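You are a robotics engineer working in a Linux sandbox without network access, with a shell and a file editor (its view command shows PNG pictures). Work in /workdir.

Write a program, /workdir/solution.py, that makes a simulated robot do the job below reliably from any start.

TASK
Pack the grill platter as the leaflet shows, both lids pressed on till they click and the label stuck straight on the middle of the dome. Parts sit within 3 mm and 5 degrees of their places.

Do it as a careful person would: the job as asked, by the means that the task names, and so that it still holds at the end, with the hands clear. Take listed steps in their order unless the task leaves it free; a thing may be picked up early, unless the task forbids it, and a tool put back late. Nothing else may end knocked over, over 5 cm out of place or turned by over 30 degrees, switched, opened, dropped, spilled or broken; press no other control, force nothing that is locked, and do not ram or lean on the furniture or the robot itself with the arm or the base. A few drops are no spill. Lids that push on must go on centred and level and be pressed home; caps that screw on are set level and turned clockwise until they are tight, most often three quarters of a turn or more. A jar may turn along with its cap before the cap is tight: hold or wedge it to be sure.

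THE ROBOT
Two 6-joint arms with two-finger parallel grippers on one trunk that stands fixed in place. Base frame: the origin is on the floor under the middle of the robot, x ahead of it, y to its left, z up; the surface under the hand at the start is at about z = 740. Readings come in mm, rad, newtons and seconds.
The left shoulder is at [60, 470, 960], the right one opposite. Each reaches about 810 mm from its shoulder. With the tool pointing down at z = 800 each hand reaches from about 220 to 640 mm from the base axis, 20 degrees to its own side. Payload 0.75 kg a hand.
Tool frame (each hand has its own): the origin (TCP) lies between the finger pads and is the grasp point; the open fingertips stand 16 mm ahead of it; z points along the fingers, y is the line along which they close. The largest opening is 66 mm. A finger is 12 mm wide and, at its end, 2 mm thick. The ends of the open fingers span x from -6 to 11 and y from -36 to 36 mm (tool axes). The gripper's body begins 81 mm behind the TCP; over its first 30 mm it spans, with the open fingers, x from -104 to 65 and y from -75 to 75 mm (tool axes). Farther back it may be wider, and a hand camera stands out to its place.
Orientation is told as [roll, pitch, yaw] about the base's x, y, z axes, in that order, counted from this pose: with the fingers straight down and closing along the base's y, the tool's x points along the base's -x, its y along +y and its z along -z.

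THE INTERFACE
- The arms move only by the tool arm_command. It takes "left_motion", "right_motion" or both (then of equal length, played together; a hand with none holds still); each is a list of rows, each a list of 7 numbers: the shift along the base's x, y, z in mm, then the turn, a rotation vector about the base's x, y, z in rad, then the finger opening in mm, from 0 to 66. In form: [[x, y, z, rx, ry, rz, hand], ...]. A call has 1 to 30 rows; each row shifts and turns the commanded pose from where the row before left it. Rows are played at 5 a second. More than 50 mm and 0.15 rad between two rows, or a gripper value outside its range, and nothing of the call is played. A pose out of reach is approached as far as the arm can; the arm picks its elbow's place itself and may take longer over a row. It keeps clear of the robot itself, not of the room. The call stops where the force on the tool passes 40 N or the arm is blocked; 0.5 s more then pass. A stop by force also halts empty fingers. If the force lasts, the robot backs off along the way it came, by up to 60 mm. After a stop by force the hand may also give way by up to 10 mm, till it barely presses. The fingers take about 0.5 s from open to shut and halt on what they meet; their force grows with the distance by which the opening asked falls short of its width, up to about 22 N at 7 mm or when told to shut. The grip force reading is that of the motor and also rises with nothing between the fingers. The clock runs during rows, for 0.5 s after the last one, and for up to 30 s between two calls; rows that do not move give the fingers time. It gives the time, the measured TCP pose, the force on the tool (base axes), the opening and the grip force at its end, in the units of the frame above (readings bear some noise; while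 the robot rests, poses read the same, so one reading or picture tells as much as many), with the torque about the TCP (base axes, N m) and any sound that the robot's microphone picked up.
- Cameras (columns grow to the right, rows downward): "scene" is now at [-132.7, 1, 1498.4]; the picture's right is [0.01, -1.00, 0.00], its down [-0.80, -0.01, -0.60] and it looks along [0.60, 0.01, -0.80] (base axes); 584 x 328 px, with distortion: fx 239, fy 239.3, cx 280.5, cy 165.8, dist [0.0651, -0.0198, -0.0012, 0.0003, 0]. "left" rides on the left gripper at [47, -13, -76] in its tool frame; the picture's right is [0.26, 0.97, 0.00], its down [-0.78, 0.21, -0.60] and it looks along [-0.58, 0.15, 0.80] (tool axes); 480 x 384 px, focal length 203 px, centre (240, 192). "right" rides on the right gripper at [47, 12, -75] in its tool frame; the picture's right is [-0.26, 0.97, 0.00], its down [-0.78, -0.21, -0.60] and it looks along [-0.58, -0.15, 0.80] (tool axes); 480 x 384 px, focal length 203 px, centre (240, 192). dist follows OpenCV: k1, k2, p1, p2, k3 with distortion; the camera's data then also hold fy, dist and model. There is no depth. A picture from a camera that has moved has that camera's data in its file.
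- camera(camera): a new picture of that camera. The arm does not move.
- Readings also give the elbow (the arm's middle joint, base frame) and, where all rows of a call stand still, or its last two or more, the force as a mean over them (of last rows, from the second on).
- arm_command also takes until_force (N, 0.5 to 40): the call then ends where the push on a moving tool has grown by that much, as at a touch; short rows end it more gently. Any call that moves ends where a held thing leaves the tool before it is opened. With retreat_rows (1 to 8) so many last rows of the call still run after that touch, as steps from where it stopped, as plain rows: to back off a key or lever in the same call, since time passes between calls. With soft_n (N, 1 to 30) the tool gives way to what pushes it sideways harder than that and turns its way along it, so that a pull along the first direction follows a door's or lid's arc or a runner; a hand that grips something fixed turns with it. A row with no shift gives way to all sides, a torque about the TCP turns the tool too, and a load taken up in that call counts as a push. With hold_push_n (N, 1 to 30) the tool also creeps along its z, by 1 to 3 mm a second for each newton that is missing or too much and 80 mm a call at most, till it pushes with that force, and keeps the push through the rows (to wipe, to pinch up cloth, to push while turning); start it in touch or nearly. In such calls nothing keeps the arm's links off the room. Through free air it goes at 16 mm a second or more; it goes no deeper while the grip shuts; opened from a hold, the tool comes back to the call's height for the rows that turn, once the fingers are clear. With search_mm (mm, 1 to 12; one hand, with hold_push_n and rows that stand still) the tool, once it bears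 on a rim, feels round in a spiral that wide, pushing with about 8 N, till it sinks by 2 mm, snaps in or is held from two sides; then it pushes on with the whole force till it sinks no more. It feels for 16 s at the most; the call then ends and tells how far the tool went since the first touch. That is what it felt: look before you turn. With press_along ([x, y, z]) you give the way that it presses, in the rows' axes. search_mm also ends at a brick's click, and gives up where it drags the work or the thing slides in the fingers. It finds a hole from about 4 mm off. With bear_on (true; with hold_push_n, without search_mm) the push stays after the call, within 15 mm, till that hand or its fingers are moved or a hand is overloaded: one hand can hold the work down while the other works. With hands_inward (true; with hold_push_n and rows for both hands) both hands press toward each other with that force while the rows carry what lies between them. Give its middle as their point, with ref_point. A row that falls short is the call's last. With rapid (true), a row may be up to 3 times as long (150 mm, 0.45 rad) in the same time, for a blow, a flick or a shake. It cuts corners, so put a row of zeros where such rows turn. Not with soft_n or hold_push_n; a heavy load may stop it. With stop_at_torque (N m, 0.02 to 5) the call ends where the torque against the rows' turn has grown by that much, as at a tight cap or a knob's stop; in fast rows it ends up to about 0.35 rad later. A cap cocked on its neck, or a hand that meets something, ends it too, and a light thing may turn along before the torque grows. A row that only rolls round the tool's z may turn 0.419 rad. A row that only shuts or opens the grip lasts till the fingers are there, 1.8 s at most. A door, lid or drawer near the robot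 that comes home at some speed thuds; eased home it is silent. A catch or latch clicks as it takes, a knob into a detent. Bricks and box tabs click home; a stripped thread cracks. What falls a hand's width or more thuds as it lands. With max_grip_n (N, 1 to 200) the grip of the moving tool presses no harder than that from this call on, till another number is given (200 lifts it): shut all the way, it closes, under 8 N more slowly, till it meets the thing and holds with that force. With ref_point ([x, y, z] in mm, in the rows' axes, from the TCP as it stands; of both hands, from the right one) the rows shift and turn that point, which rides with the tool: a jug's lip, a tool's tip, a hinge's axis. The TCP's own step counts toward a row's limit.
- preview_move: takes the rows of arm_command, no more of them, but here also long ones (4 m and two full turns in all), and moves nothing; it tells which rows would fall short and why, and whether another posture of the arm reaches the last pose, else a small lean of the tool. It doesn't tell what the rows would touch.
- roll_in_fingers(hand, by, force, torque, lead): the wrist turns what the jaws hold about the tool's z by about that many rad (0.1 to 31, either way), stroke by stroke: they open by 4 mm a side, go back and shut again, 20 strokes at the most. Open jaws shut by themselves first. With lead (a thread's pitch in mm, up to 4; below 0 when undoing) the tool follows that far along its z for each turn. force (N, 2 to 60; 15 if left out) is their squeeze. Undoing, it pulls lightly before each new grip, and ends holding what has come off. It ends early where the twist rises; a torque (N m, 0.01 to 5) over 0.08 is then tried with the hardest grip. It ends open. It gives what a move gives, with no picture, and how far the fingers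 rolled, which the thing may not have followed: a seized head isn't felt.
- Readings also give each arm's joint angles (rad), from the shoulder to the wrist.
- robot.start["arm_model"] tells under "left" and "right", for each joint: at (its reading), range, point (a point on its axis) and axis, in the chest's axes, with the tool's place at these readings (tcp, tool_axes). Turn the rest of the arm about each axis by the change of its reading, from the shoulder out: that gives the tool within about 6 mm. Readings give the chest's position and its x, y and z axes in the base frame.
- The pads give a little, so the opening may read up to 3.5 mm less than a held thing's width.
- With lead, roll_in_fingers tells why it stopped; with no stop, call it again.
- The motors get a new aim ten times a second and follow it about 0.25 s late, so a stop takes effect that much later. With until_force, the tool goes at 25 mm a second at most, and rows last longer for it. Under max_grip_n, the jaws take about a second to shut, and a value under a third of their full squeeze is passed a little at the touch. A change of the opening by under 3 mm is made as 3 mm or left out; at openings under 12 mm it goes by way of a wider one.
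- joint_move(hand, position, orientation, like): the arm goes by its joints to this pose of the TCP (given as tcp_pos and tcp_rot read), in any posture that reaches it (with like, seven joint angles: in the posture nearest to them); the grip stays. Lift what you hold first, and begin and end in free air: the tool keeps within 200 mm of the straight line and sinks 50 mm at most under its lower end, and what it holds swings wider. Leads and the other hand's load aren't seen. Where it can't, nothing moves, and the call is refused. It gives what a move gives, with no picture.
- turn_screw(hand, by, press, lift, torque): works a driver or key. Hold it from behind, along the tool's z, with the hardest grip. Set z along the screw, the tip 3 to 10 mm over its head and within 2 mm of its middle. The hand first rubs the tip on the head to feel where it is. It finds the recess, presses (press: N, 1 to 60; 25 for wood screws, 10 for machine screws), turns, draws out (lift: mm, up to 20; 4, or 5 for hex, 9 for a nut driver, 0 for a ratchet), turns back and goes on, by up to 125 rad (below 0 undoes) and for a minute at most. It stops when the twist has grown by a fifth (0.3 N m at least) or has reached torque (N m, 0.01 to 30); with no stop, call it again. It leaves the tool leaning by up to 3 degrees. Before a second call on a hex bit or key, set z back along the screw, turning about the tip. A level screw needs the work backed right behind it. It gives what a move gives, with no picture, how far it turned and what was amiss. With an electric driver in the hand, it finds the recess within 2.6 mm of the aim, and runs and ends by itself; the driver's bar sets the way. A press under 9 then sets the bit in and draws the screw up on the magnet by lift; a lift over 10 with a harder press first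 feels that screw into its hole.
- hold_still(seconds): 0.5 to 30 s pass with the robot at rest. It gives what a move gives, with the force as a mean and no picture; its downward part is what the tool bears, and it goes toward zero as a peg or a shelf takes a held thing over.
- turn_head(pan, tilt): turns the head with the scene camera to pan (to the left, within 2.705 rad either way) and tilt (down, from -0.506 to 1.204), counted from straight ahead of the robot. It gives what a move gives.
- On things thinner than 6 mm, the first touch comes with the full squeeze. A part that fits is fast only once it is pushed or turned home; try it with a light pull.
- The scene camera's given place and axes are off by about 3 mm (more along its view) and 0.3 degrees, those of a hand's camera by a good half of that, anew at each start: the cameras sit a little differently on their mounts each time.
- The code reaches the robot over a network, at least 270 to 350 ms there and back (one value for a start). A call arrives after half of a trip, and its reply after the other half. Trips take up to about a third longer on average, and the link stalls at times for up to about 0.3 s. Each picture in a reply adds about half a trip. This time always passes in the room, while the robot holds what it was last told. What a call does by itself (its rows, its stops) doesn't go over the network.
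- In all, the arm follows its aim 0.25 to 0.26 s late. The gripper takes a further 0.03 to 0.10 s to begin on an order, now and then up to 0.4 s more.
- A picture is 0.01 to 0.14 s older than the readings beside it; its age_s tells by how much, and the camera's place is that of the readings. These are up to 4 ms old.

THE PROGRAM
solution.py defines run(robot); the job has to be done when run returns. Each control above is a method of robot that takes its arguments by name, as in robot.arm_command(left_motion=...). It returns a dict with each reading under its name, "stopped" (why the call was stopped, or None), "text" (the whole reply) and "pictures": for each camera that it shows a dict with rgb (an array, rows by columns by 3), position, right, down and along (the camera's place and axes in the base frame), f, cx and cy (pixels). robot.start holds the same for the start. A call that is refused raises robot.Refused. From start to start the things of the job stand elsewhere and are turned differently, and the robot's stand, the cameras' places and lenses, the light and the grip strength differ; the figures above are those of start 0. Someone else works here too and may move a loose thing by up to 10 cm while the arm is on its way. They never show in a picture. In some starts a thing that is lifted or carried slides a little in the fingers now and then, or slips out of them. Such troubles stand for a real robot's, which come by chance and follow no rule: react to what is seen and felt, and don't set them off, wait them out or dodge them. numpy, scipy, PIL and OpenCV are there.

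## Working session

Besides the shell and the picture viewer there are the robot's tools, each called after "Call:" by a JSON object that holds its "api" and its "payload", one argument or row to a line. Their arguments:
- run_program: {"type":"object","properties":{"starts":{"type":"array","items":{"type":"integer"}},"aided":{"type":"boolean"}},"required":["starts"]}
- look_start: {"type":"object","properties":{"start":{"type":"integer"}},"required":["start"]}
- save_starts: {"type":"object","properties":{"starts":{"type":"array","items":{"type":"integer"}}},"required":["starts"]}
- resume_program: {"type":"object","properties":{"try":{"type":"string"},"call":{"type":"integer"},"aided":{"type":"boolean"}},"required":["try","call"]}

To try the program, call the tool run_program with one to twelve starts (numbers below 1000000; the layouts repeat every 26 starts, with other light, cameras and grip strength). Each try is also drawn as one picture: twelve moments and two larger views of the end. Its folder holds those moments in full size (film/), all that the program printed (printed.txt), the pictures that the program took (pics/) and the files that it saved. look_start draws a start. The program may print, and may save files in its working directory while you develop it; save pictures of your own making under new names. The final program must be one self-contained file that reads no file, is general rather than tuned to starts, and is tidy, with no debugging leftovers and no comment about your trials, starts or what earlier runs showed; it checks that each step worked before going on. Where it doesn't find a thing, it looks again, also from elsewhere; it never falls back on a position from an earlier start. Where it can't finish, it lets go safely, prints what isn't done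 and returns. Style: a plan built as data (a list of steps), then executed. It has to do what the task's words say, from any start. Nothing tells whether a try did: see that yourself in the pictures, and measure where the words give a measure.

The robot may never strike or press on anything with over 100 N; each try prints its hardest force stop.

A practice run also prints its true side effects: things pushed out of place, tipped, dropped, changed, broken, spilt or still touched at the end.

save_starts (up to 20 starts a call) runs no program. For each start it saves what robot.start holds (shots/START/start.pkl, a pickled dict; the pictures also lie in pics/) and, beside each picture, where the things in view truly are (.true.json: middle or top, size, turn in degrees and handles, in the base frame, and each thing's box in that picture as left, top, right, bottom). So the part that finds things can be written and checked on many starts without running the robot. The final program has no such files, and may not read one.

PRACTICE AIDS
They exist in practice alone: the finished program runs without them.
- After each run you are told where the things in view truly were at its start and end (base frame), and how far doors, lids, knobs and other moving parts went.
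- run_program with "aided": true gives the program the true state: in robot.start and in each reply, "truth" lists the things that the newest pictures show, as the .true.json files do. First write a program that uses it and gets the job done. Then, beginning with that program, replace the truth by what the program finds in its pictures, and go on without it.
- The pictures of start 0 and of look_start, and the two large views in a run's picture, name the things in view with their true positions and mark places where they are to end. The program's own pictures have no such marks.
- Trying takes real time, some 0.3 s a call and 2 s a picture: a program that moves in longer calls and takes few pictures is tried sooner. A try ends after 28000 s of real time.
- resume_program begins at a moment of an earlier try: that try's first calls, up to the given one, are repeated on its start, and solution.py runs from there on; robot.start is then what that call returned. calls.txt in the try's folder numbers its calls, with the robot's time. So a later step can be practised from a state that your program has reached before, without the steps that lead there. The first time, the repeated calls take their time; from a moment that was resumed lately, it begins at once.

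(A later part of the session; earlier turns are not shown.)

```bash
cd /workdir; cat src/h_moves.py src/j_plan.py
```

```text
# ---------------------------------------------------------------- picking and placing

PADS = np.array([3.0, 0.0, 12.0])


def grasp_on(thing, grasp):
    """The tool's frame for a grasp, which keeps its lean even if the thing is not quite level."""
    T = level(thing.pose) @ grasp
    return shifted(T, apply(thing.pose @ grasp, PADS) - apply(T, PADS))


def expect(world, arm, thing, spans=WIDE):
    """Looks at a thing that should be in view."""
    if not world.look(arm, spans).agrees(thing, share=0.45):
        raise lose(thing, "isn't where it should be")


def examine(world, thing):
    """Looks closely how a thing lies that has fallen or been moved: it may be turned, or rest on something."""
    arm, T, sight, thing.sight = world.nearest_arm(thing), thing.pose, thing.sight, None
    turns = np.radians(range(0, 90, 18) if thing.kind == "cheese patty" else (0,))
    footprint = apply(T, thing.body * [1.1, 1.1, 0]) + 6 * UP
    alone = thing not in world.contents() and room_around(footprint, world.blocks(thing)).min() > 5
    heights, spread = ((0,), RESTING * 7) if alone else ((0, 9, 18), [7, 7, 4, 0.1, 0.1, 0.12])
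    guesses = [shifted(T, sight * height) @ frame(R=rot_z(turn)) for height in heights for turn in turns]
    world.rest(world.other(arm))
    arm.opening = 66
    world.face(arm, thing.place, 260 if thing.kind == "dome" else 180)
    if not world.look_among(arm, thing, guesses, spread, WIDEST[1:]).agrees(thing, share=0.45):
        raise lose(thing, "can't be made out")
    if tilt_of(thing.pose) < 0.1 and thing.place[2] < T[2, 3] + 7 and thing.kind != "dome":
        thing.put(frame([*thing.place[:2], T[2, 3]], level(thing.pose)[:3, :3]), RESTING * 3)
        world.look(arm, NARROW)


def pick(world, arm, thing, grasp):
    """Takes a thing with the given grasp and lifts it clear."""
    grip = GRIPS[thing.kind]
    over = UP * min(40, thing.body[:, 2].max() + 8)
    world.rest(world.other(arm))
    arm.opening = grip.opening
    world.travel(arm, shifted(grasp_on(thing, grasp), over + 42 * UP))
    thing.unsettle(RESTING * 3)
    expect(world, arm, thing)
    arm.line_to(shifted(grasp_on(thing, grasp), over), pace=15)
    thing.unsettle(RESTING)
    expect(world, arm, thing)
    goal = grasp_on(thing, grasp)
    arm.settle_at(shifted(goal, over), PADS, within=2.0, height=8, tries=2)
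    arm.ease_to(goal, PADS)
    if arm.settle_at(goal, PADS, within=1.5, height=1.2, tries=3) > 4 or arm.miss(goal, PADS)[2] < -3.5:
        raise lose(thing, "didn't come between the fingers")
    arm.grip(0, grip.force, rows=3)
    if abs(arm.gap - grip.width + 2) > 4.5:
        raise lose(thing, f"let the fingers shut to {arm.gap:.0f} mm")
    take_up(arm, thing, grasp)
    world.rise(arm, 35)
    check_in_hand(world, arm)


def take_up(arm, thing, grasp):
    """Notes that the fingers have shut on a thing, which has brought it to their middle."""
    local = inv(arm.pose) @ thing.pose
    local[1, 3] -= apply(local @ grasp, PADS)[1]
    thing.origin, arm.held, arm.took_at = level(thing.pose), thing, arm.pose
    thing.put(local, [0.7, 0.4, 0.7, 0.01, 0.02, 0.01], arm)


def still_holds(arm):
    return arm.held.kind == "label" or arm.gap > GRIPS[arm.held.kind].width - 9


def check_in_hand(world, arm, spans=WIDE):
    """Looks how the thing sits in the fingers now, for it may have slid."""
    thing, belief = arm.held, world.belief
    view = world.view_from(arm)
    if not still_holds(arm):
        raise Trouble(f"the {thing.kind} has left the fingers")
    before, x, cov = thing.local, belief.x.copy(), belief.cov.copy()
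    thing.unsettle([0.8, 0.3, 0.8, 0.01, 0.06, 0.01])
    belief.cov[thing.part, thing.part][:3, :3] += np.outer(arm.pose[2, :3], arm.pose[2, :3]) * 4 ** 2
    fit = world.fit_to(arm, view, spans)
    moved = np.linalg.norm(apply(thing.local, thing.body) - apply(before, thing.body), axis=1).mean()
    if not fit.agrees(thing, least=8, share=0.4):
        belief.x, belief.cov = x, cov
        thing.unsettle([8, 0.5, 8, 0.02, 0.25, 0.02])
        fit = world.fit_to(arm, view, WIDEST)
    elif moved < 2.5:
        belief.x, belief.cov = x, cov
        thing.unsettle([0.25, 0.1, 0.25, 0.002, 0.006, 0.002])
        fit = world.fit_to(arm, view, spans)
    if not fit.agrees(thing, least=8, share=0.4):
        thing.put(before, [2, 0.5, 2, 0.01, 0.05, 0.01], arm)
        raise Trouble(f"the {thing.kind} doesn't sit right in the fingers")
    return fit


def carry(world, arm, goal):
    """Brings the held thing through the air; the wide dome goes level and keeps off the back of the table."""
    thing = arm.held
    if thing.kind != "dome":
        world.travel(arm, goal @ inv(thing.local), room=15, pace=30)
        return
    start = shifted(thing.pose, UP * max(0, TABLE + 62 - thing.place[2]))
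    way = gap_between(start, shifted(goal, UP * max(0, TABLE + 62 - goal[2, 3])))
    frames = [nudged(start, way * t) for t in np.linspace(0, 1, 9)]
    far = np.array([apply(T, thing.body)[:, 0].max() for T in frames])
    excess = np.maximum(0, far - np.linspace(far[0], far[-1], len(far)))
    arm.line_to(*[shifted(T, [-back, 0, 0]) @ inv(thing.local) for T, back in zip(frames, excess)], pace=25)


def let_go(world, arm, height):
    """Opens the fingers on a thing that stands at that height, and lifts them off it."""
    thing, arm.held = arm.held, None
    T = level(thing.pose)
    T[2, 3] = height
    thing.put(T, RESTING * [2.5, 2.5, 1, 1, 1, 3])
    arm.grip(arm.gap + GRIPS[thing.kind].release, rows=2)
    for _ in range(3):
        if arm.gap > arm.opening - 2.5:
            break
        # The fingertips are caught inside a rim: ease them in, lift them a little and open again.
        opening = arm.opening
        arm.grip(arm.gap - 3)
        world.rise(arm, 3)
        arm.grip(opening, rows=2)
    world.rise(arm, thing.body[:, 2].max() + 25)


def place(world, arm, goal):
    """Sets the held thing down at the frame that goal() gives, steering by the hand's camera.

    The other hand's camera watches the far end of the wide dome.
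    """
    thing, tray = arm.held, world.the("tray")
    watchers = [world.other(arm)] if thing.kind == "dome" else []

    def tool_at(height):
        T = shifted(goal(), UP * height) @ inv(thing.local)
        if arm.chain.stretch(T) > 0.985:
            raise Trouble(f"the {thing.kind} has turned too far in the fingers")
        return T

    rim = rim_around(world, thing, goal())
    clear = 3 + max(rim, 6)
    for watcher in watchers:
        far_rib = min((apply(goal(), top).mean(0) for top in RIB_TOPS), key=lambda p: norm(p - watcher.chain.shoulder))
        watcher.opening = 66
        world.face(watcher, far_rib, 240)
    carry(world, arm, tool_at(45) @ thing.local)
    world.unsettle_tray(2.0)
    if not check_in_hand(world, arm).agrees(tray, share=0.4) and norm(goal()[:2, 3] - tray.place[:2]) < 140:
        raise lose(tray, "isn't where it should be")
    arm.line_to(tool_at(clear + 3), pace=12)
    for _ in range(4):
        check_in_hand(world, arm, NARROW)
        for watcher in watchers:
            thing.unsettle([0.3, 0.1, 0.3, 0.01, 0.02, 0.01])
            world.look(watcher)
        foot = thing.local[:3, 3]
        off = norm(arm.miss(tool_at(clear), foot)[:2])
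        arm.settle_at(tool_at(clear), foot, height=4)
        if off < 2.0:
            break
    low = max(0, rim + 1.2 - apply(inv(thing.local), finger_shell(arm.gap))[:, 2].min())
    arm.ease_to(tool_at(low), foot)
    arm.settle_at(tool_at(low), foot, within=1.2, height=1.5, tries=3)
    if low > 2:
        check_in_hand(world, arm, NARROW)
        arm.settle_at(tool_at(low), thing.local[:3, 3], within=1.2, height=2, tries=3)
    if not still_holds(arm):
        raise Trouble(f"the {thing.kind} has left the fingers")
    let_go(world, arm, goal()[2, 3])
    world.unsettle_tray(0.4)
    if thing.kind not in FOOD:
        thing.unsettle([0, 0, 1.5, 0.02, 0.02, 0] if watchers else [0, 0, 0.7, 0.05, 0.05, 0])
    expect(world, arm, thing)
    for watcher in watchers:
        world.look(watcher, NARROW)


def put_back(world, arm):
    """Returns the held thing to where it was taken from."""
    thing = arm.held
    lowest = apply(arm.took_at @ thing.local, thing.body)[:, 2].min()
    down = shifted(arm.took_at, UP * (thing.origin[2, 3] + 1 - lowest))
    carry(world, arm, shifted(down, 40 * UP) @ thing.local)
    arm.line_to(down, pace=12)
    arm.settle_at(down, PADS, within=3)
    let_go(world, arm, thing.origin[2, 3])


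def drag(world, arm, thing, T, shift):
    """Draws a thing over the table with the shut fingertips, which touch its top at the given frame."""
    lever, end = T[:3, 3] - thing.place, thing.place + shift

    def tool_at(height):
        return frame(thing.place + lever + UP * height, T[:3, :3])

    world.rest(world.other(arm))
    arm.opening = 0
    world.travel(arm, tool_at(50))
    thing.unsettle(RESTING * 3)
    expect(world, arm, thing)
    for _ in range(5):
        if norm(end - thing.place) < 15:
            break
        stroke = (end - thing.place) * min(1, 32 / norm(end - thing.place))
        arm.line_to(tool_at(10), pace=12)
        arm.settle_at(tool_at(3), TIP, within=3, height=3)
        arm.press(tool_at(0), TIP, 2.5)
        arm.line_to(shifted(tool_at(0), stroke), pace=6, push=5)
        world.rise(arm, 30)
        guesses = [shifted(thing.pose, stroke * share) for share in (0.1, 0.4, 0.7, 1.0)]
        if not world.look_among(arm, thing, guesses, RESTING * 6).agrees(thing, share=0.45):
            raise lose(thing, "didn't follow the fingertips")


def nudge(world, sausage, goal):
    """Pushes a sausage along its slot with the shut fingertips, step by step, if there is room for them."""
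    along = goal()[:3, 0] * np.sign((goal()[:3, 3] - sausage.place) @ goal()[:3, 0])
    spot = sausage.place - along * 66 + UP * (SLOT_RIM + 2)
    cost, arm, T = touching(world, [spot], spins=range(-90, 91, 30))
    if cost >= NO_WAY:
        return
    lever = T[:3, 3] - sausage.place

    def beside(height):
        return frame(sausage.place + lever + UP * height, T[:3, :3])

    world.rest(world.other(arm))
    arm.opening = 0
    world.travel(arm, beside(55))
    expect(world, arm, sausage)
    arm.line_to(beside(15), pace=12)
    world.look(arm, NARROW)
    T = beside(0)
    arm.settle_at(beside(15), TIP, within=1.5, height=3)
    for _ in range(9):
        arm.settle_at(T, TIP, within=0.8, height=1.0, tries=2)
        sausage.unsettle(RESTING * [1.5, 0.5, 1, 1, 1, 1])
        world.look(arm, NARROW)
        short = (goal()[:3, 3] - sausage.place) @ along
        if short < 1.2:
            break
        T = shifted(T, along * (short - arm.miss(T, TIP) @ along))
    arm.line_to(shifted(T, 6 * UP - 3 * along), shifted(T, 50 * UP - 3 * along), pace=12)


def sits(thing, T, tolerance):
    """Whether a thing lies level at a frame; only on a patty with cheese is the turn free to be wrong."""
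    turn = wrap(yaw_of(thing.pose) - yaw_of(T), math.pi / 2) if thing.kind == "cheese patty" else 0
    return norm(thing.place[:2] - T[:2, 3]) < tolerance and tilt_of(thing.pose) < 0.09 and abs(turn) < 0.06


def bring(world, thing, goal, tolerance, anew=False):
    """Gets a thing to the frame that goal() gives, by way of the other hand if need be."""
    if thing.holder:
        put_back(world, thing.holder)
    if thing.sight is not None:
        examine(world, thing)
    for k in range(6):
        if (k or not anew) and sits(thing, goal(), tolerance):
            return
        if thing.kind == "sausage" and sits(thing, goal(), 4.5):
            nudge(world, thing, goal)
            if sits(thing, goal(), 2.7):
                return
        cost, leg, stop = next_leg(world, thing, goal())
        if thing.kind == "cup lid" and cost > 7 and thing not in world.contents():
            dearness, arm, T, shift = best_drag(world, thing, goal())
            if dearness < min(cost, NO_WAY / 2):
                drag(world, arm, thing, T, shift)
                continue
        if cost >= NO_WAY:
            raise Trouble(f"no hand can bring the {thing.kind} to its place")
        end = goal if stop is None else (lambda: stop)
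        pick(world, leg.arm, thing, leg.grasp)
        place(world, leg.arm, lambda: end() @ frame(R=rot_z(leg.turn)))
    raise Trouble(f"the {thing.kind} won't sit in its place")


# ---------------------------------------------------------------- pressing

def come_over(world, thing):
    """Brings the shut fingertips over the middle of a lid; gives the arm and its frame, in the lid's, at the touch."""
    cost, arm, T = touching(world, [apply(thing.pose, UP * thing.body[:, 2].max())], thing)
    if cost >= NO_WAY:
        raise Trouble(f"no hand can press on the {thing.kind}")
    touch = inv(thing.pose) @ T
    world.rest(world.other(arm))
    arm.opening = 0
    world.travel(arm, shifted(T, 45 * UP))
    world.unsettle_tray(1.0)
    expect(world, arm, thing)
    arm.line_to(shifted(thing.pose @ touch, 10 * UP), pace=12)
    world.look(arm, NARROW)
    return arm, touch


def press_home(world, lid):
    """Presses on the middle of a lid, harder and harder; tells whether it clicked."""
    clicks = world.link.clicks
    arm, touch = come_over(world, lid)
    arm.settle_at(shifted(lid.pose @ touch, 3 * UP), TIP, within=1.5, height=2.5)
    for force in (2, 5, 8, 11, 14, 17, 20, 23):
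        if arm.press(lid.pose @ touch, TIP, force) or world.link.clicks > clicks or arm.reading("contact_force")[2] > 36:
            break
    world.rise(arm, 50)
    world.unsettle_tray(1.0)
    return world.link.clicks > clicks


# ---------------------------------------------------------------- the steps

def find_parts(world):
    """Finds everything with the head's camera, then sets each hand's camera right by looking at it."""
    world.survey()
    tray = world.the("tray")
    for arm, kind in ((world.left, "sausage"), (world.right, "cheese patty")):
        between = (np.mean([thing.place for thing in world.all(kind)], 0) + tray.place) / 2
        world.face(arm, between, 300)
        world.take_bearings(arm)
        if not world.look_at(arm, between, 200).agrees(tray):
            raise lose(tray, "isn't where it should be")
        world.rest(arm)


def pack(world, kind, pocket, tolerance=2.5):
    """Puts one thing of a kind into a pocket of the tray."""
    tray, contents = world.the("tray"), world.contents()

    def urgency(thing):
        if thing not in contents:
            return -1 if thing.holder else norm(thing.place - world.left.chain.shoulder) + 300
        away = {each: norm(apply(inv(tray.pose), thing.place)[:2] - each) for each in LEAFLET[kind]}
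        packed = min(away.values()) < min(6, away[pocket])
        return math.inf if packed else away[pocket]

    bring(world, min(world.all(kind), key=urgency), lambda: tray.pose @ frame((*pocket, TRAY_FLOOR)), tolerance)


def check_packing(world):
    """Looks over the packed tray from both sides, and sets right whatever has been knocked out of its place."""
    tray, meats = world.the("tray"), [thing for kind in MEATS for thing in world.all(kind)]
    for arm in world.arms:
        world.rest(world.other(arm))
        arm.opening = 66
        world.face(arm, tray.place + [0, 50 * arm.chain.side, 0], 240)
        world.unsettle_tray(1.0)
        fit = world.look(arm)
        for thing in meats:
            thing.lost |= fit.denies(thing) and fit.support[thing][1] > 30
    if world.wanting():
        world.survey()
    for kind in MEATS:
        for pocket in LEAFLET[kind]:
            pack(world, kind, pocket, 1.7 if kind == "sausage" else 2.9)


def close(world, kind, under, seat, tolerance):
    """Puts a lid on and presses it home."""
    lid, base = world.the(kind), world.the(under)
    for anew in (False, True):
        bring(world, lid, lambda: base.pose @ seat, tolerance, anew)
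        if press_home(world, lid):
            return lid.fix_to(base, seat)
    raise Trouble(f"the {kind} didn't click")


PLAN = [
    ("find the parts", find_parts),
    *[("pack a plain patty", pack, "plain patty", pocket) for pocket in PLAIN_POCKETS],
    *[("pack a cheese patty", pack, "cheese patty", pocket) for pocket in CHEESE_POCKETS],
    *[("pack a sausage", pack, "sausage", pocket) for pocket in LONG_POCKETS],
    ("put the butter cup in the middle", pack, "butter cup", (0, 0)),
    ("close the butter cup", close, "cup lid", "butter cup", LID_SEAT, 3.5),
    ("check the packing", check_packing),
    ("close the dome", close, "dome", "tray", DOME_SEAT, 2.4),
    ("stick the label on", stick_label),
    ("smooth the label", smooth_label),
    ("check the label", check_label),
]


def free_hands(world):
    """Notes what has left the fingers, opens the empty ones and lifts the hands off the work."""
    for arm in world.arms:
        arm.grip(arm.opening)
        if arm.held and not still_holds(arm):
            thing, arm.held = arm.held, None
            thing.put(frame([*thing.place[:2], TABLE], rot_z(yaw_of(thing.pose))), RESTING * 10)
            # The dome stays where it falls; small things may bounce and have to be looked for.
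            thing.lost, thing.sight = thing.kind != "dome", UP
        if not arm.held and arm.opening < arm.gap - 5:
            arm.grip(arm.gap + 10, rows=2)
        room = room_around(apply(arm.pose, world.shell(arm, arm.gap)), world.blocks()).min()
        if room < 40:
            world.rise(arm, 55 - max(room, 0))


def attempt(world, name, action, *arguments, tries=6):
    """Carries out a step; after a mishap, takes stock and tries again."""
    for k in range(tries):
        try:
            if k:
                free_hands(world)
                world.survey()
            action(world, *arguments)
            return True
        except (Trouble, world.link.robot.Refused) as trouble:
            print(f"Trying to {name}: {trouble}")
    return False


def withdraw(world):
    """Sets down whatever is still held and takes the hands away."""
    if any(arm.held for arm in world.arms) or world.wanting():
        free_hands(world)
    for arm in world.arms:
        if arm.held:
            (leave_label if arm.held.kind == "label" else put_back)(world, arm)
        world.rest(arm)


def run(robot):
    world = World(robot)
    left_to_do = list(PLAN)
    while left_to_do and attempt(world, *left_to_do[0]):
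        left_to_do.pop(0)
    try:
        withdraw(world)
    except (Trouble, robot.Refused) as trouble:
        print(f"The hands couldn't be taken away: {trouble}")
    print("Not done: " + "; ".join(step[0] for step in left_to_do) if left_to_do else "The platter is packed.")
```

```bash
cd /workdir; cat src/d_vision.py src/e_find.py
```

```text
# ---------------------------------------------------------------- pictures

def sample(image, uv, mode=cv2.INTER_LINEAR, outside=0):
    uv = np.asarray(uv, np.float32)
    flat = uv.reshape(-1, 1, 2) if uv.ndim != 3 else uv
    if flat.size == 0:
        return np.zeros(uv.shape[:-1] + image.shape[2:], image.dtype)
    parts = [cv2.remap(image, flat[k:k + 30000], None, mode, borderValue=outside) for k in range(0, len(flat), 30000)]
    return np.concatenate(parts).reshape(uv.shape[:-1] + image.shape[2:])


class View:
    """A picture, its camera, and maps of the colours that the things are told by."""

    def __init__(self, picture, pose=None):
        self.focus = np.array([picture["f"], picture.get("fy", picture["f"])], float)
        self.centre = np.array([picture["cx"], picture["cy"]], float)
        self.lens = picture.get("dist")
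        axes = np.array([picture["right"], picture["down"], picture["along"]], float).T
        self.pose = frame(picture["position"], axes) if pose is None else pose
        rgb = picture["rgb"].astype(np.float32)
        self.size = np.array(rgb.shape[1::-1])
        pixels = rgb.reshape(-1, 3)[::7]
        grey = pixels[(pixels.min(1) > 70) & (pixels.max(1) < 245) & (pixels.max(1) < 1.5 * pixels.min(1))]
        cast = np.median(grey / grey.mean(1, keepdims=True), 0) if len(grey) > 200 else np.ones(3, np.float32)
        self.rgb = rgb / cast
        r, g, b = cv2.split(cv2.GaussianBlur(self.rgb, (0, 0), 0.6))
        light = (r + g + b) / 3
        self.maps = {
            "red": (r - np.minimum(g, b)) / 70,
            "yellow": (np.minimum(r, g) - b) / 35,
            "green": (g - np.maximum(r, b)) / 35,
            "greenish": np.clip((g - np.maximum(r, b)) / (g + 15) * 4, 0, 1),
            "dark": np.clip((140 - light) / 100, 0, 1),
            "shade": -np.log(light + 8) * 1.5,
            "light": light / 100,
            "white": cv2.morphologyEx(np.minimum(g, b), cv2.MORPH_CLOSE, np.ones((7, 7))) / 100,
        }
        blue = cv2.GaussianBlur((b - r) / light.clip(60), (0, 0), 1.0)
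        grain = np.median(np.abs(blue[2:] - blue[:-2])[light[2:] > 80]) if light.max() > 90 else 1
        self.maps["blue"] = blue * 0.06 / max(grain, 0.002)
        self.hidden = np.zeros(rgb.shape[:2], np.uint8)

    def project(self, P):
        X = (P - self.pose[:3, 3]) @ self.pose[:3, :3]
        xy = X[..., :2] / np.maximum(X[..., 2:], 1)
        if self.lens is not None:
            k1, k2, p1, p2, k3 = self.lens
            x, y = xy[..., :1], xy[..., 1:]
            r2 = np.minimum(x * x + y * y, 2.6)
            xy = xy * (1 + r2 * (k1 + r2 * (k2 + r2 * k3))) + np.concatenate(
                [2 * p1 * x * y + p2 * (r2 + 2 * x * x), 2 * p2 * x * y + p1 * (r2 + 2 * y * y)], -1)
        return self.centre + self.focus * xy, X[..., 2]

    def within(self, uv, margin=2):
        return np.all((uv >= margin) & (uv <= self.size - 1 - margin), -1)

    def cover(self, mask, vertices, value=1):
        """Paints a convex body's shape into a mask."""
        uv, depth = self.project(vertices)
        if (depth > 3).sum() > 2:
            hull = cv2.convexHull(np.clip(uv[depth > 3] * 4, -20000, 20000).astype(np.int32))
            cv2.fillConvexPoly(mask, hull, value, shift=2)

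    def silhouette(self, vertices, step=3.0):
        """Points along a convex body's outline, with the outward normals in the picture."""
        uv, depth = self.project(vertices)
        ahead = depth > 15
        if ahead.sum() < 3:
            return np.zeros((0, 3)), np.zeros((0, 2))
        vertices, uv, depth = vertices[ahead], uv[ahead], depth[ahead]
        a = cv2.convexHull(uv.astype(np.float32), returnPoints=False)[:, 0]
        b = np.roll(a, -1)
        side = uv[b] - uv[a]
        length = np.linalg.norm(side, axis=1) + 1e-9
        ends = np.r_[0, np.cumsum(length)]
        along = np.arange(step / 2, ends[-1], step)
        k = np.searchsorted(ends, along) - 1
        t = (along - ends[k]) / length[k]
        t = t * depth[a[k]] / (t * depth[a[k]] + (1 - t) * depth[b[k]])
        points = vertices[a[k]] + (vertices[b[k]] - vertices[a[k]]) * t[:, None]
        normals = np.c_[side[k, 1], -side[k, 0]] / length[k, None]
        if ((uv[a[k]] - uv.mean(0)) * normals).sum() < 0:
            normals = -normals
        whole = ahead.all() | (np.linalg.norm(vertices[b[k]] - vertices[a[k]], axis=1) < 12)
        return points[whole], normals[whole]

    def across(self, points, tangents, toward):
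        """Normals in the picture of lines through points, on the side of the given directions."""
        uv = self.project(points)[0]
        d = self.project(points + 0.2 * tangents)[0] - uv
        n = np.c_[d[:, 1], -d[:, 0]] / (np.linalg.norm(d, axis=1, keepdims=True) + 1e-9)
        reach = ((self.project(points + toward)[0] - uv) * n).sum(1)
        return n * np.sign(reach)[:, None], np.abs(reach)

    def find_edges(self, colour, points, normals, span, hidden, least):
        """Looks along each normal for the place where a colour ends.

        Gives the pixels, which points could be looked at, and which of them showed an edge.
        """
        uv = self.project(points)[0]
        t = np.arange(-span - 1.5, span + 1.6, 0.5)
        line = uv[:, None] + normals[:, None] * t[None, :, None]
        sideways = normals[:, None, ::-1] * [1, -1]
        blocked = (sample(hidden, line, cv2.INTER_NEAREST, 1) > 0) | ~self.within(line, 1)

        def fall_of(name, asides=(0,)):
            values = np.mean([sample(self.maps[name], line + k * sideways) for k in asides], 0)
            return np.where(blocked[:, :-4] | blocked[:, 4:], 0, values[:, :-4] - values[:, 4:])

        if colour == "clear":
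            # Clear plastic shows by its blue tinge, and by a step in brightness either way.
            fall = fall_of("blue", (-3, 0, 3)) + 0.4 * np.tanh(np.abs(fall_of("shade", (-2, 0, 2))) / 0.2)
            blocked |= (sample(self.maps["light"], line[:, len(t) // 2 - 5:len(t) // 2 + 6]) > 2.35).all(1)[:, None]
        else:
            fall = fall_of(colour)
        t = t[2:-2]
        k = np.clip((fall * (1 - 0.5 * (t / (span + 1)) ** 2)).argmax(1), 1, len(t) - 2)
        a, b, c = (fall[np.arange(len(uv)), k + j] for j in (-1, 0, 1))
        offset = t[k] + 0.5 * np.clip(0.5 * (a - c) / np.minimum(a - 2 * b + c, -1e-6), -1, 1)
        middle = len(t) // 2 + 2
        open_ = ~blocked[:, middle - 3:middle + 4].any(1)
        return uv + normals * offset[:, None], open_, open_ & (b > least) & (a > 0) & (c > 0)


def grown(mask, by):
    return cv2.dilate(mask, np.ones((2 * by + 1, 2 * by + 1), np.uint8))


def finger_pieces(gap):
    return [(piece + [0, gap / 2, 0]) * [1, k, 1] for piece in FINGER for k in (1, -1)]


def arm_mask(view, arm):
    """Where an arm and its hand stand in a picture."""
    mask = np.zeros_like(view.hidden)
    tool, joints, _ = arm.chain.links(arm.q + arm.error(arm.q))
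    for piece in [box(*ranges) for ranges in HAND_BOXES] + [HAND_CAMERA] + finger_pieces(arm.gap):
        view.cover(mask, apply(tool, piece))
    for a, b in ((joints[0] - 120 * UP, joints[0]), (joints[0], joints[2]), (joints[2], joints[3])):
        for t in np.linspace(0, 1, 9):
            view.cover(mask, box(-42, 42, -42, 42, -42, 42) + a + (b - a) * t)
    return grown(mask, 4)


def clear_of(view, body, points, normals, by):
    """Those points of an outline that lie so many pixels clear of a body."""
    covered = np.zeros_like(view.hidden)
    view.cover(covered, body)
    clear = sample(grown(covered, by), view.project(points)[0], cv2.INTER_NEAREST) == 0
    return points[clear], normals[clear]


def thing_edges(view, thing, span):
    """The edges that a thing should show, in groups of (colour, points, normals, share of full weight)."""
    T = thing.pose
    if thing.kind == "dome":
        groups = [("clear", *view.silhouette(apply(T, thing.body)), 0.5)]
        for top, rib in zip(RIB_TOPS, RIBS):
            points, normals = view.silhouette(apply(T, rib))
            if thing.colour == "light":
                groups.append(("light", *view.silhouette(apply(T, top)), 1))
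                points, normals = clear_of(view, apply(T, top), points, normals, int(span) + 2)
            groups.append((thing.colour, points, normals, 1))
        return groups
    if thing.kind == "label":
        eye = apply(inv(T), view.pose[:3, 3])
        faces = (("white", LABEL_PAPER), ("red", LABEL_BAND)) if eye[2] > 0.25 * norm(eye) else ()
        return [(colour, points[flat], normals[flat], 1) for colour, face in faces
                for points, normals in [view.silhouette(apply(T, face))]
                for flat in [apply(inv(T), points)[:, 0] > thing.flat_from]]
    if thing.kind == "butter cup":
        return [("yellow", *view.silhouette(apply(T, BUTTER)), 1)]
    if thing.kind == "cup lid":
        # The lid's wall may be as green as its top or much darker: the two edges must not be taken for each other.
        top, outward = view.silhouette(apply(T, LID_TOP))
        wall = ((view.project(top - T[:3, 2] * 10.7)[0] - view.project(top)[0]) * outward).sum(1)
        distinct = (wall < 1) | (wall > span + 4)
        points, normals = view.silhouette(apply(T, thing.body))
        low = apply(inv(T), points)[:, 2] < 8
        return [("green", top[distinct], outward[distinct], 1), ("greenish", points[low], normals[low], 0.5)]
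    if thing.kind == "cheese patty":
        return [("red", *clear_of(view, apply(T, CHEESE), *view.silhouette(apply(T, PATTY)), 2), 1),
                ("yellow", *view.silhouette(apply(T, CHEESE)), 1)]
    groups = [(thing.colour, *view.silhouette(apply(T, thing.body)), 2 if thing.kind == "tray" else 1)]
    if thing.kind == "tray" and span <= 4 and not thing.veiled:
        points, facing, rises = TRAY_WALLS
        sight = apply(inv(T), view.pose[:3, 3]) - points
        sight /= np.linalg.norm(sight, axis=1, keepdims=True)
        at_rim = points + sight * ((26 - points[:, 2]) / np.maximum(sight[:, 2], 0.01))[:, None]
        shows = ((sight * facing).sum(1) > 0.15) & (
            (points[:, 2] > 20) | (np.abs(at_rim[:, :2]) < [150, 110]).all(1))
        points, facing, rises = apply(T, points[shows]), facing[shows] @ T[:3, :3].T, rises[shows]
        normals, width = view.across(points, np.cross(facing, UP), -UP * rises[:, None])
        groups.append(("shade", points[width > 0.25], normals[width > 0.25], 4))
    return groups


def finger_edges(view, arm):
    T, groups = arm.pose, []
    for k in (1, -1):
        for a, b, count in FINGER_EDGES:
            a, b = ((np.array(v) + [0, arm.gap / 2, 0]) * [1, k, 1] for v in (a, b))
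            points = apply(T, a + (b - a) * np.linspace(0.08, 0.9, count)[:, None])
            inside = apply(T, [0, k * (arm.gap / 2 + 4), -10])
            groups.append((points, -view.across(points, np.tile(T[:3, :3] @ (b - a), (count, 1)) / 20,
                                                (inside - points) * 0.05)[0]))
    return [("dark", np.vstack([g[0] for g in groups]), np.vstack([g[1] for g in groups]), 2)]


class Fit:
    """Fits the believed world to one picture of a hand's camera, by the things' edges."""

    def __init__(self, arm, view, things):
        self.arm, self.view, self.belief = arm, view, arm.belief
        self.things = things
        self.prior = self.belief.x.copy()
        self.certainty = np.linalg.inv(self.belief.cov)
        self.information = self.certainty
        self.support = {}

    def mask_for(self, thing):
        """Where the fingers, the other arm and nearer things hide a thing."""
        eye = self.view.pose[:3, 3]
        mask = np.zeros_like(self.view.hidden)
        for other in self.things:
            if other is not thing and other.kind not in ("tray", "dome") and thing.kind not in ("label", "dome") and (
                    thing.kind == "tray" or other.kind == "label" or norm(other.place - eye) < norm(thing.place - eye)):
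                self.view.cover(mask, apply(other.pose, other.body))
            if other.kind == "tray" and thing.kind in FOOD + ("cup lid",) and thing.holder is None:
                x, y, _ = apply(inv(other.pose), np.linspace(thing.place, eye, 20)).T
                outside = beyond_outline(x, y, 160, 120, 20) > 0
                if outside[0] and not outside.all():
                    self.view.cover(mask, apply(other.pose, other.body))
            if other.kind == "dome" and thing.veiled:
                for rib in RIBS:
                    self.view.cover(mask, apply(other.pose, rib))
        return grown(mask, 3) | self.view.hidden

    def measure(self, thing, span):
        view, found, looked = self.view, [], 0
        if thing is None:
            groups, hidden = finger_edges(view, self.arm), np.zeros_like(view.hidden)
        else:
            groups = thing_edges(view, thing, span)
            groups = [(c, P[k], n[k], share) for c, P, n, share in groups
                      for k in [view.within(view.project(P)[0]) & (view.project(P)[1] > 15)] if k.sum() > 3]
            hidden = self.mask_for(thing) if groups else None
        carrier = self.arm.pose if thing is None else thing.pose
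        least = 0.06 if thing is not None and thing.veiled else 0.15
        for colour, points, normals, share in groups:
            pixels, open_, seen = view.find_edges(colour, points, normals, span, hidden, least)
            looked += open_.sum()
            if seen.sum() > 3:
                found.append((apply(inv(carrier), points[seen]), normals[seen], pixels[seen], share,
                              0.55 if colour == "red" else 0.1))
        return found, looked

    def residuals(self, thing, local, normals, pixels):
        """How far the edges lie from the model, and how that changes with the belief."""
        arm, view = self.arm, self.view
        tool, eye, axes = arm.pose, view.pose[:3, 3], view.pose[:3, :3]
        carrier = tool if thing is None else thing.pose
        points = apply(carrier, local)
        uv, depth = view.project(points)
        pull = np.c_[normals * view.focus, -(normals * (uv - view.centre)).sum(1)] @ axes.T / depth[:, None]

        def by_motion(about, R=np.eye(3)):
            return np.c_[pull @ R, np.cross(points - about, pull) @ R]

        J = np.zeros((len(points), len(self.prior)))
        J[:, arm.mount] = -by_motion(eye, tool[:3, :3])
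        holder = arm if thing is None else thing.holder
        if thing is not None:
            J[:, thing.part] = by_motion(carrier[:3, 3], np.eye(3) if holder is None else holder.pose[:3, :3])
        for mover, sign in ((arm, -1), (holder, 1)):
            if mover is not None and holder is not arm:
                by_joints = sign * by_motion(eye) @ mover.chain.jacobian(mover.q + mover.error(mover.q), eye)
                J[:, mover.offset] += by_joints
                J[:, mover.wobble] += by_joints
        return ((pixels - uv) * normals).sum(1), J, view.focus[0] / depth

    def refine(self, subjects, spans):
        for span in spans:
            self.view.pose = self.arm.camera
            measured = [(thing, *self.measure(thing, span)) for thing in subjects]
            scale = max(span / 4, 0.6)
            for _ in range(3):
                H, b = self.certainty.copy(), self.certainty @ (self.prior - self.belief.x)
                for thing, found, looked in measured:
                    agreeing = 0
                    for local, normals, pixels, share, lumps in found:
                        r, J, zoom = self.residuals(thing, local, normals, pixels)
                        rough = zoom * lumps
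                        stray = r - np.clip(np.median(r), -0.7, 0.7)
                        w = min(1, 20 * share / len(r)) / (scale ** 2 + rough ** 2 + stray ** 2)
                        # All of an outline's edges may lie a little too far out or in.
                        common, total = J.T @ w, w.sum() + 1 / (0.4 ** 2 + np.mean(rough) ** 2)
                        H += J.T @ (J * w[:, None]) - np.outer(common, common) / total
                        b += J.T @ (w * r) - common * (w @ r) / total
                        agreeing += int((np.abs(r) < np.hypot(1.6, 2.2 * rough)).sum())
                    self.support[thing] = (agreeing, int(looked))
                self.belief.x += np.linalg.solve(H, b)
                self.information = H
                self.view.pose = self.arm.camera

    def agrees(self, thing, least=12, share=0.55):
        agreeing, looked = self.support.get(thing, (0, 0))
        return agreeing >= least and agreeing >= share * looked

    def denies(self, thing):
        agreeing, looked = self.support.get(thing, (0, 0))
        return looked >= 10 and agreeing < 0.35 * looked

    def undo(self):
        self.belief.x = self.prior.copy()
        self.information = self.certainty
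        self.view.pose = self.arm.camera

    def keep(self):
        self.belief.cov = np.linalg.inv(self.information)


# ---------------------------------------------------------------- finding things

CELL = 3.0
GRID = np.stack(np.meshgrid(np.arange(190, 860, CELL), np.arange(-560, 830, CELL), indexing="ij"), -1)
WITHIN_REACH = GRID[..., 0] < 760
COUNTS = {"tray": 1, "feeder": 1, "patty board": 1, "sausage board": 1, "plain patty": 3, "cheese patty": 3,
          "sausage": 4, "butter cup": 1, "cup lid": 1, "dome": 1}


def distances(point):
    return np.linalg.norm(GRID - point[:2], axis=-1)


def from_above(view, image, height):
    """An image of a view, laid on the level plane so high over the table; hidden cells are not a number."""
    uv, depth = view.project(np.dstack([GRID, np.full(GRID.shape[:2], TABLE + height)]))
    hidden = (sample(view.hidden, uv, cv2.INTER_NEAREST, 1) > 0) | (depth < 40)
    return np.where(hidden, np.nan, sample(image.astype(np.float32), uv)).astype(np.float32)


def band(top, yaw, a, b, r, inner, outer, middle=(0, 0)):
    """For every cell, the mean over a band along a rounded rectangle's outline, if half of it shows."""
    n = int((math.hypot(a, b) + max(outer, 0) + norm(middle)) / CELL) + 1
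    cells = np.stack(np.meshgrid(*[np.arange(-n, n + 1) * CELL] * 2, indexing="ij"), -1) @ rot_z(yaw)[:2, :2]
    d = beyond_outline(cells[..., 0] - middle[0], cells[..., 1] - middle[1], a, b, r)
    weights = (np.clip((d - inner) / CELL + 0.5, 0, 1) * np.clip((outer - d) / CELL + 0.5, 0, 1)).astype(np.float32)
    sums = cv2.filter2D(np.dstack([np.nan_to_num(top), np.isfinite(top).astype(np.float32)]), -1,
                        weights / weights.sum(), borderType=cv2.BORDER_CONSTANT)
    return np.where(sums[..., 1] > 0.5, sums[..., 0] / np.maximum(sums[..., 1], 0.5), np.nan)


def contrast(top, yaw, a, b, r, depth, middle=(0, 0)):
    """How much more of a colour lies just inside a rounded rectangle than just outside it."""
    return band(top, yaw, a, b, r, -depth, -2, middle) - band(top, yaw, a, b, r, 3, 11, middle)


def best_places(score_at, period, step, least, count=1, a=24, b=24):
    """The best-scoring middles and turns, as (score, x, y, yaw)."""
    yaws = np.arange(0, period, step)
    scores = np.nan_to_num(np.array([score_at(yaw) for yaw in yaws]), nan=-1)
    found = []
    for _ in range(count):
        at = np.array(np.unravel_index(scores.argmax(), scores.shape))
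        peak = scores[tuple(at)]
        if peak < least:
            break
        near = scores[np.ix_(*[(k + np.arange(-1, 2)) % n for k, n in zip(at, scores.shape)])]
        lines = [np.moveaxis(near, axis, 0).max((1, 2)) for axis in range(3)]
        fine = [np.clip(0.5 * (u - w) / min(u - 2 * v + w, -1e-6), -0.5, 0.5) for u, v, w in lines]
        middle = GRID[at[1], at[2]] + np.array(fine[1:]) * CELL
        found.append((peak, *middle, yaws[at[0]] + fine[0] * step * (len(yaws) > 2)))
        x, y = np.moveaxis((GRID - middle) @ rot_z(found[-1][3])[:2, :2], -1, 0)
        scores[:, beyond_outline(x, y, 1.8 * a, 1.8 * b, 1.8 * b) < 0] = -1
    return found


class Search:
    """Looks for the kinds of things in one view, by their colours and their shapes as seen from above."""

    def __init__(self, view):
        self.view = view
        light = view.maps["light"]
        self.brightness = light / np.nanmedian(from_above(view, light, 0))
        self.dark = np.clip((0.75 - self.brightness) / 0.3, 0, 1)
        red, yellow = (view.maps[colour] / light.clip(0.7) for colour in ("red", "yellow"))
        self.cheese = yellow / red.clip(0.3)
        self.butter = np.clip(yellow * 3 - 0.3, 0, 1) * (red < 0.8 * yellow) * (yellow < 1.4)
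        self.meat = np.clip(red * 3 - 0.3, 0, 1) * (1 - self.butter)
        self.known = {}

    def discs(self, image, height, radius, least, count=1, where=1):
        top = from_above(self.view, image, height)
        return best_places(lambda _: contrast(top, 0, radius, radius, radius, radius) * where, 1, 1, least, count)

    def slabs(self, image, height, a, b, r, depth, least, step=0.087, count=1, where=1):
        top = from_above(self.view, image, height)
        return best_places(lambda yaw: contrast(top, yaw, a, b, r, depth) * where, math.pi, step, least, count, a, b)

    def shows(self, point):
        """Whether the view has a clear sight of a place and its surroundings."""
        uv = self.view.project(point + outline(40, 40, 40, 10, 15)[0])[0]
        return not sample(self.view.hidden, uv, cv2.INTER_NEAREST, 1).any()

    def where_food_may_lie(self):
        """Not on the leaflet's pictures, and not on the red band of the label."""
        where = GRID[..., 0] < 680
        for _, x, y, yaw in self.places("feeder"):
            stripe = apply(frame((x, y, TABLE), rot_z(yaw)) @ LABEL_ON_FEEDER, [0, 27, 0])
            sight = stripe - self.view.pose[:3, 3]
            where &= distances(stripe + sight * (TABLE + 19 - stripe[2]) / sight[2]) > 45
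        return where

    def places(self, kind):
        """The places of a kind, as (score, x, y, yaw)."""
            self.known[kind] = self.look_for(kind)
        return self.known[kind]

    def look_for(self, kind):
        view = self.view
        if kind == "tray":
            bare = self.slabs(self.dark, 20, 161, 121, 20, 14, 0.5, where=np.abs(GRID[..., 1]) < 560)
            return bare or self.places("closed platter")
        if kind == "closed platter":
            meat = from_above(view, self.meat, 19)
            packed = np.minimum(band(meat, 0, 60, 60, 60, -60, 60), 0.1) * 10
            return self.slabs(np.clip((1.05 - self.brightness) / 0.35, 0, 1), 20, 161, 121, 20, 14, 0.35, where=packed)
        if kind == "dome" and self.places("tray") and self.places("tray") is self.known.get("closed platter"):
            return self.places("tray")
        if kind == "patty":
            return self.discs(self.meat, 19, 27, 0.65, 6, self.where_food_may_lie())
        if kind.endswith("patty"):
            cheese = from_above(view, self.cheese, 21)
            return [p for p in self.places("patty")
                    if (np.nanmean(cheese[distances(p[1:]) < 12]) > 0.7) == (kind == "cheese patty")]
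        if kind == "sausage":
            return self.slabs(self.meat, 19, 55, 12.5, 12, 12, 0.6, 0.174, 4, self.where_food_may_lie())
        if kind == "butter cup":
            return self.discs(self.butter, 31, 22, 0.4, 1, WITHIN_REACH)
        if kind == "cup lid":
            return self.discs(np.clip(view.maps["green"] * 1.5 - 0.2, 0, 1), 8, 29, 0.4, 1, WITHIN_REACH)
        if kind.endswith("board"):
            goods = np.array(self.places(kind.split()[0])).reshape(-1, 4)[:, 1:3]
            if len(goods) < 3:
                return []
            row = np.linalg.svd(goods - goods.mean(0))[2][0]
            top, near = from_above(view, np.clip(self.brightness * 4 - 4, 0, 1), 8), distances(goods.mean(0)) < 45
            return best_places(lambda yaw: contrast(top, yaw, *BLOCKS[kind][0][2:4], 1, 10) * near * (
                abs(rot_z(yaw)[:2, 0] @ row) > 0.9), math.pi, 0.087, 0.1)
        if kind == "feeder":
            lid, stripe, paper = (from_above(view, image, 75) for image in (
                self.dark * (1 - self.meat), self.meat, (1 - self.dark) * (1 - self.meat)))
            y = LABEL_ON_FEEDER[1, 3]
            return best_places(lambda yaw: (
                band(lid, yaw, 54, 32, 1, -40, 0, (0, 20)) * band(paper, yaw, 40, 24, 1, -40, 0, (0, y - 8))
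                * band(stripe, yaw, 40, 7, 1, -40, 0, (0, y + 27))), 2 * math.pi, 0.131, 0.42)
        # The clear dome shows by its two ribs, which are a little lighter than what lies round them.
        top = from_above(view, np.log(self.brightness + 0.03), 55)
        around = cv2.medianBlur((np.nan_to_num(top) * 80 + 128).clip(0, 255).astype(np.uint8), 31)
        relief = top - (around.astype(np.float32) - 128) / 80
        relief = np.where(np.abs(relief) > 0.3, -0.05, relief.clip(-0.05, 0.08))
        return best_places(lambda yaw: np.minimum(*(
            band(relief, yaw, 11, 38, 1, -12, -1, (x, 0)) - band(np.abs(relief), yaw, 11, 38, 1, 7, 20, (x, 0))
            for x in (-100, 100))), math.pi, 0.087, 0.025)
```

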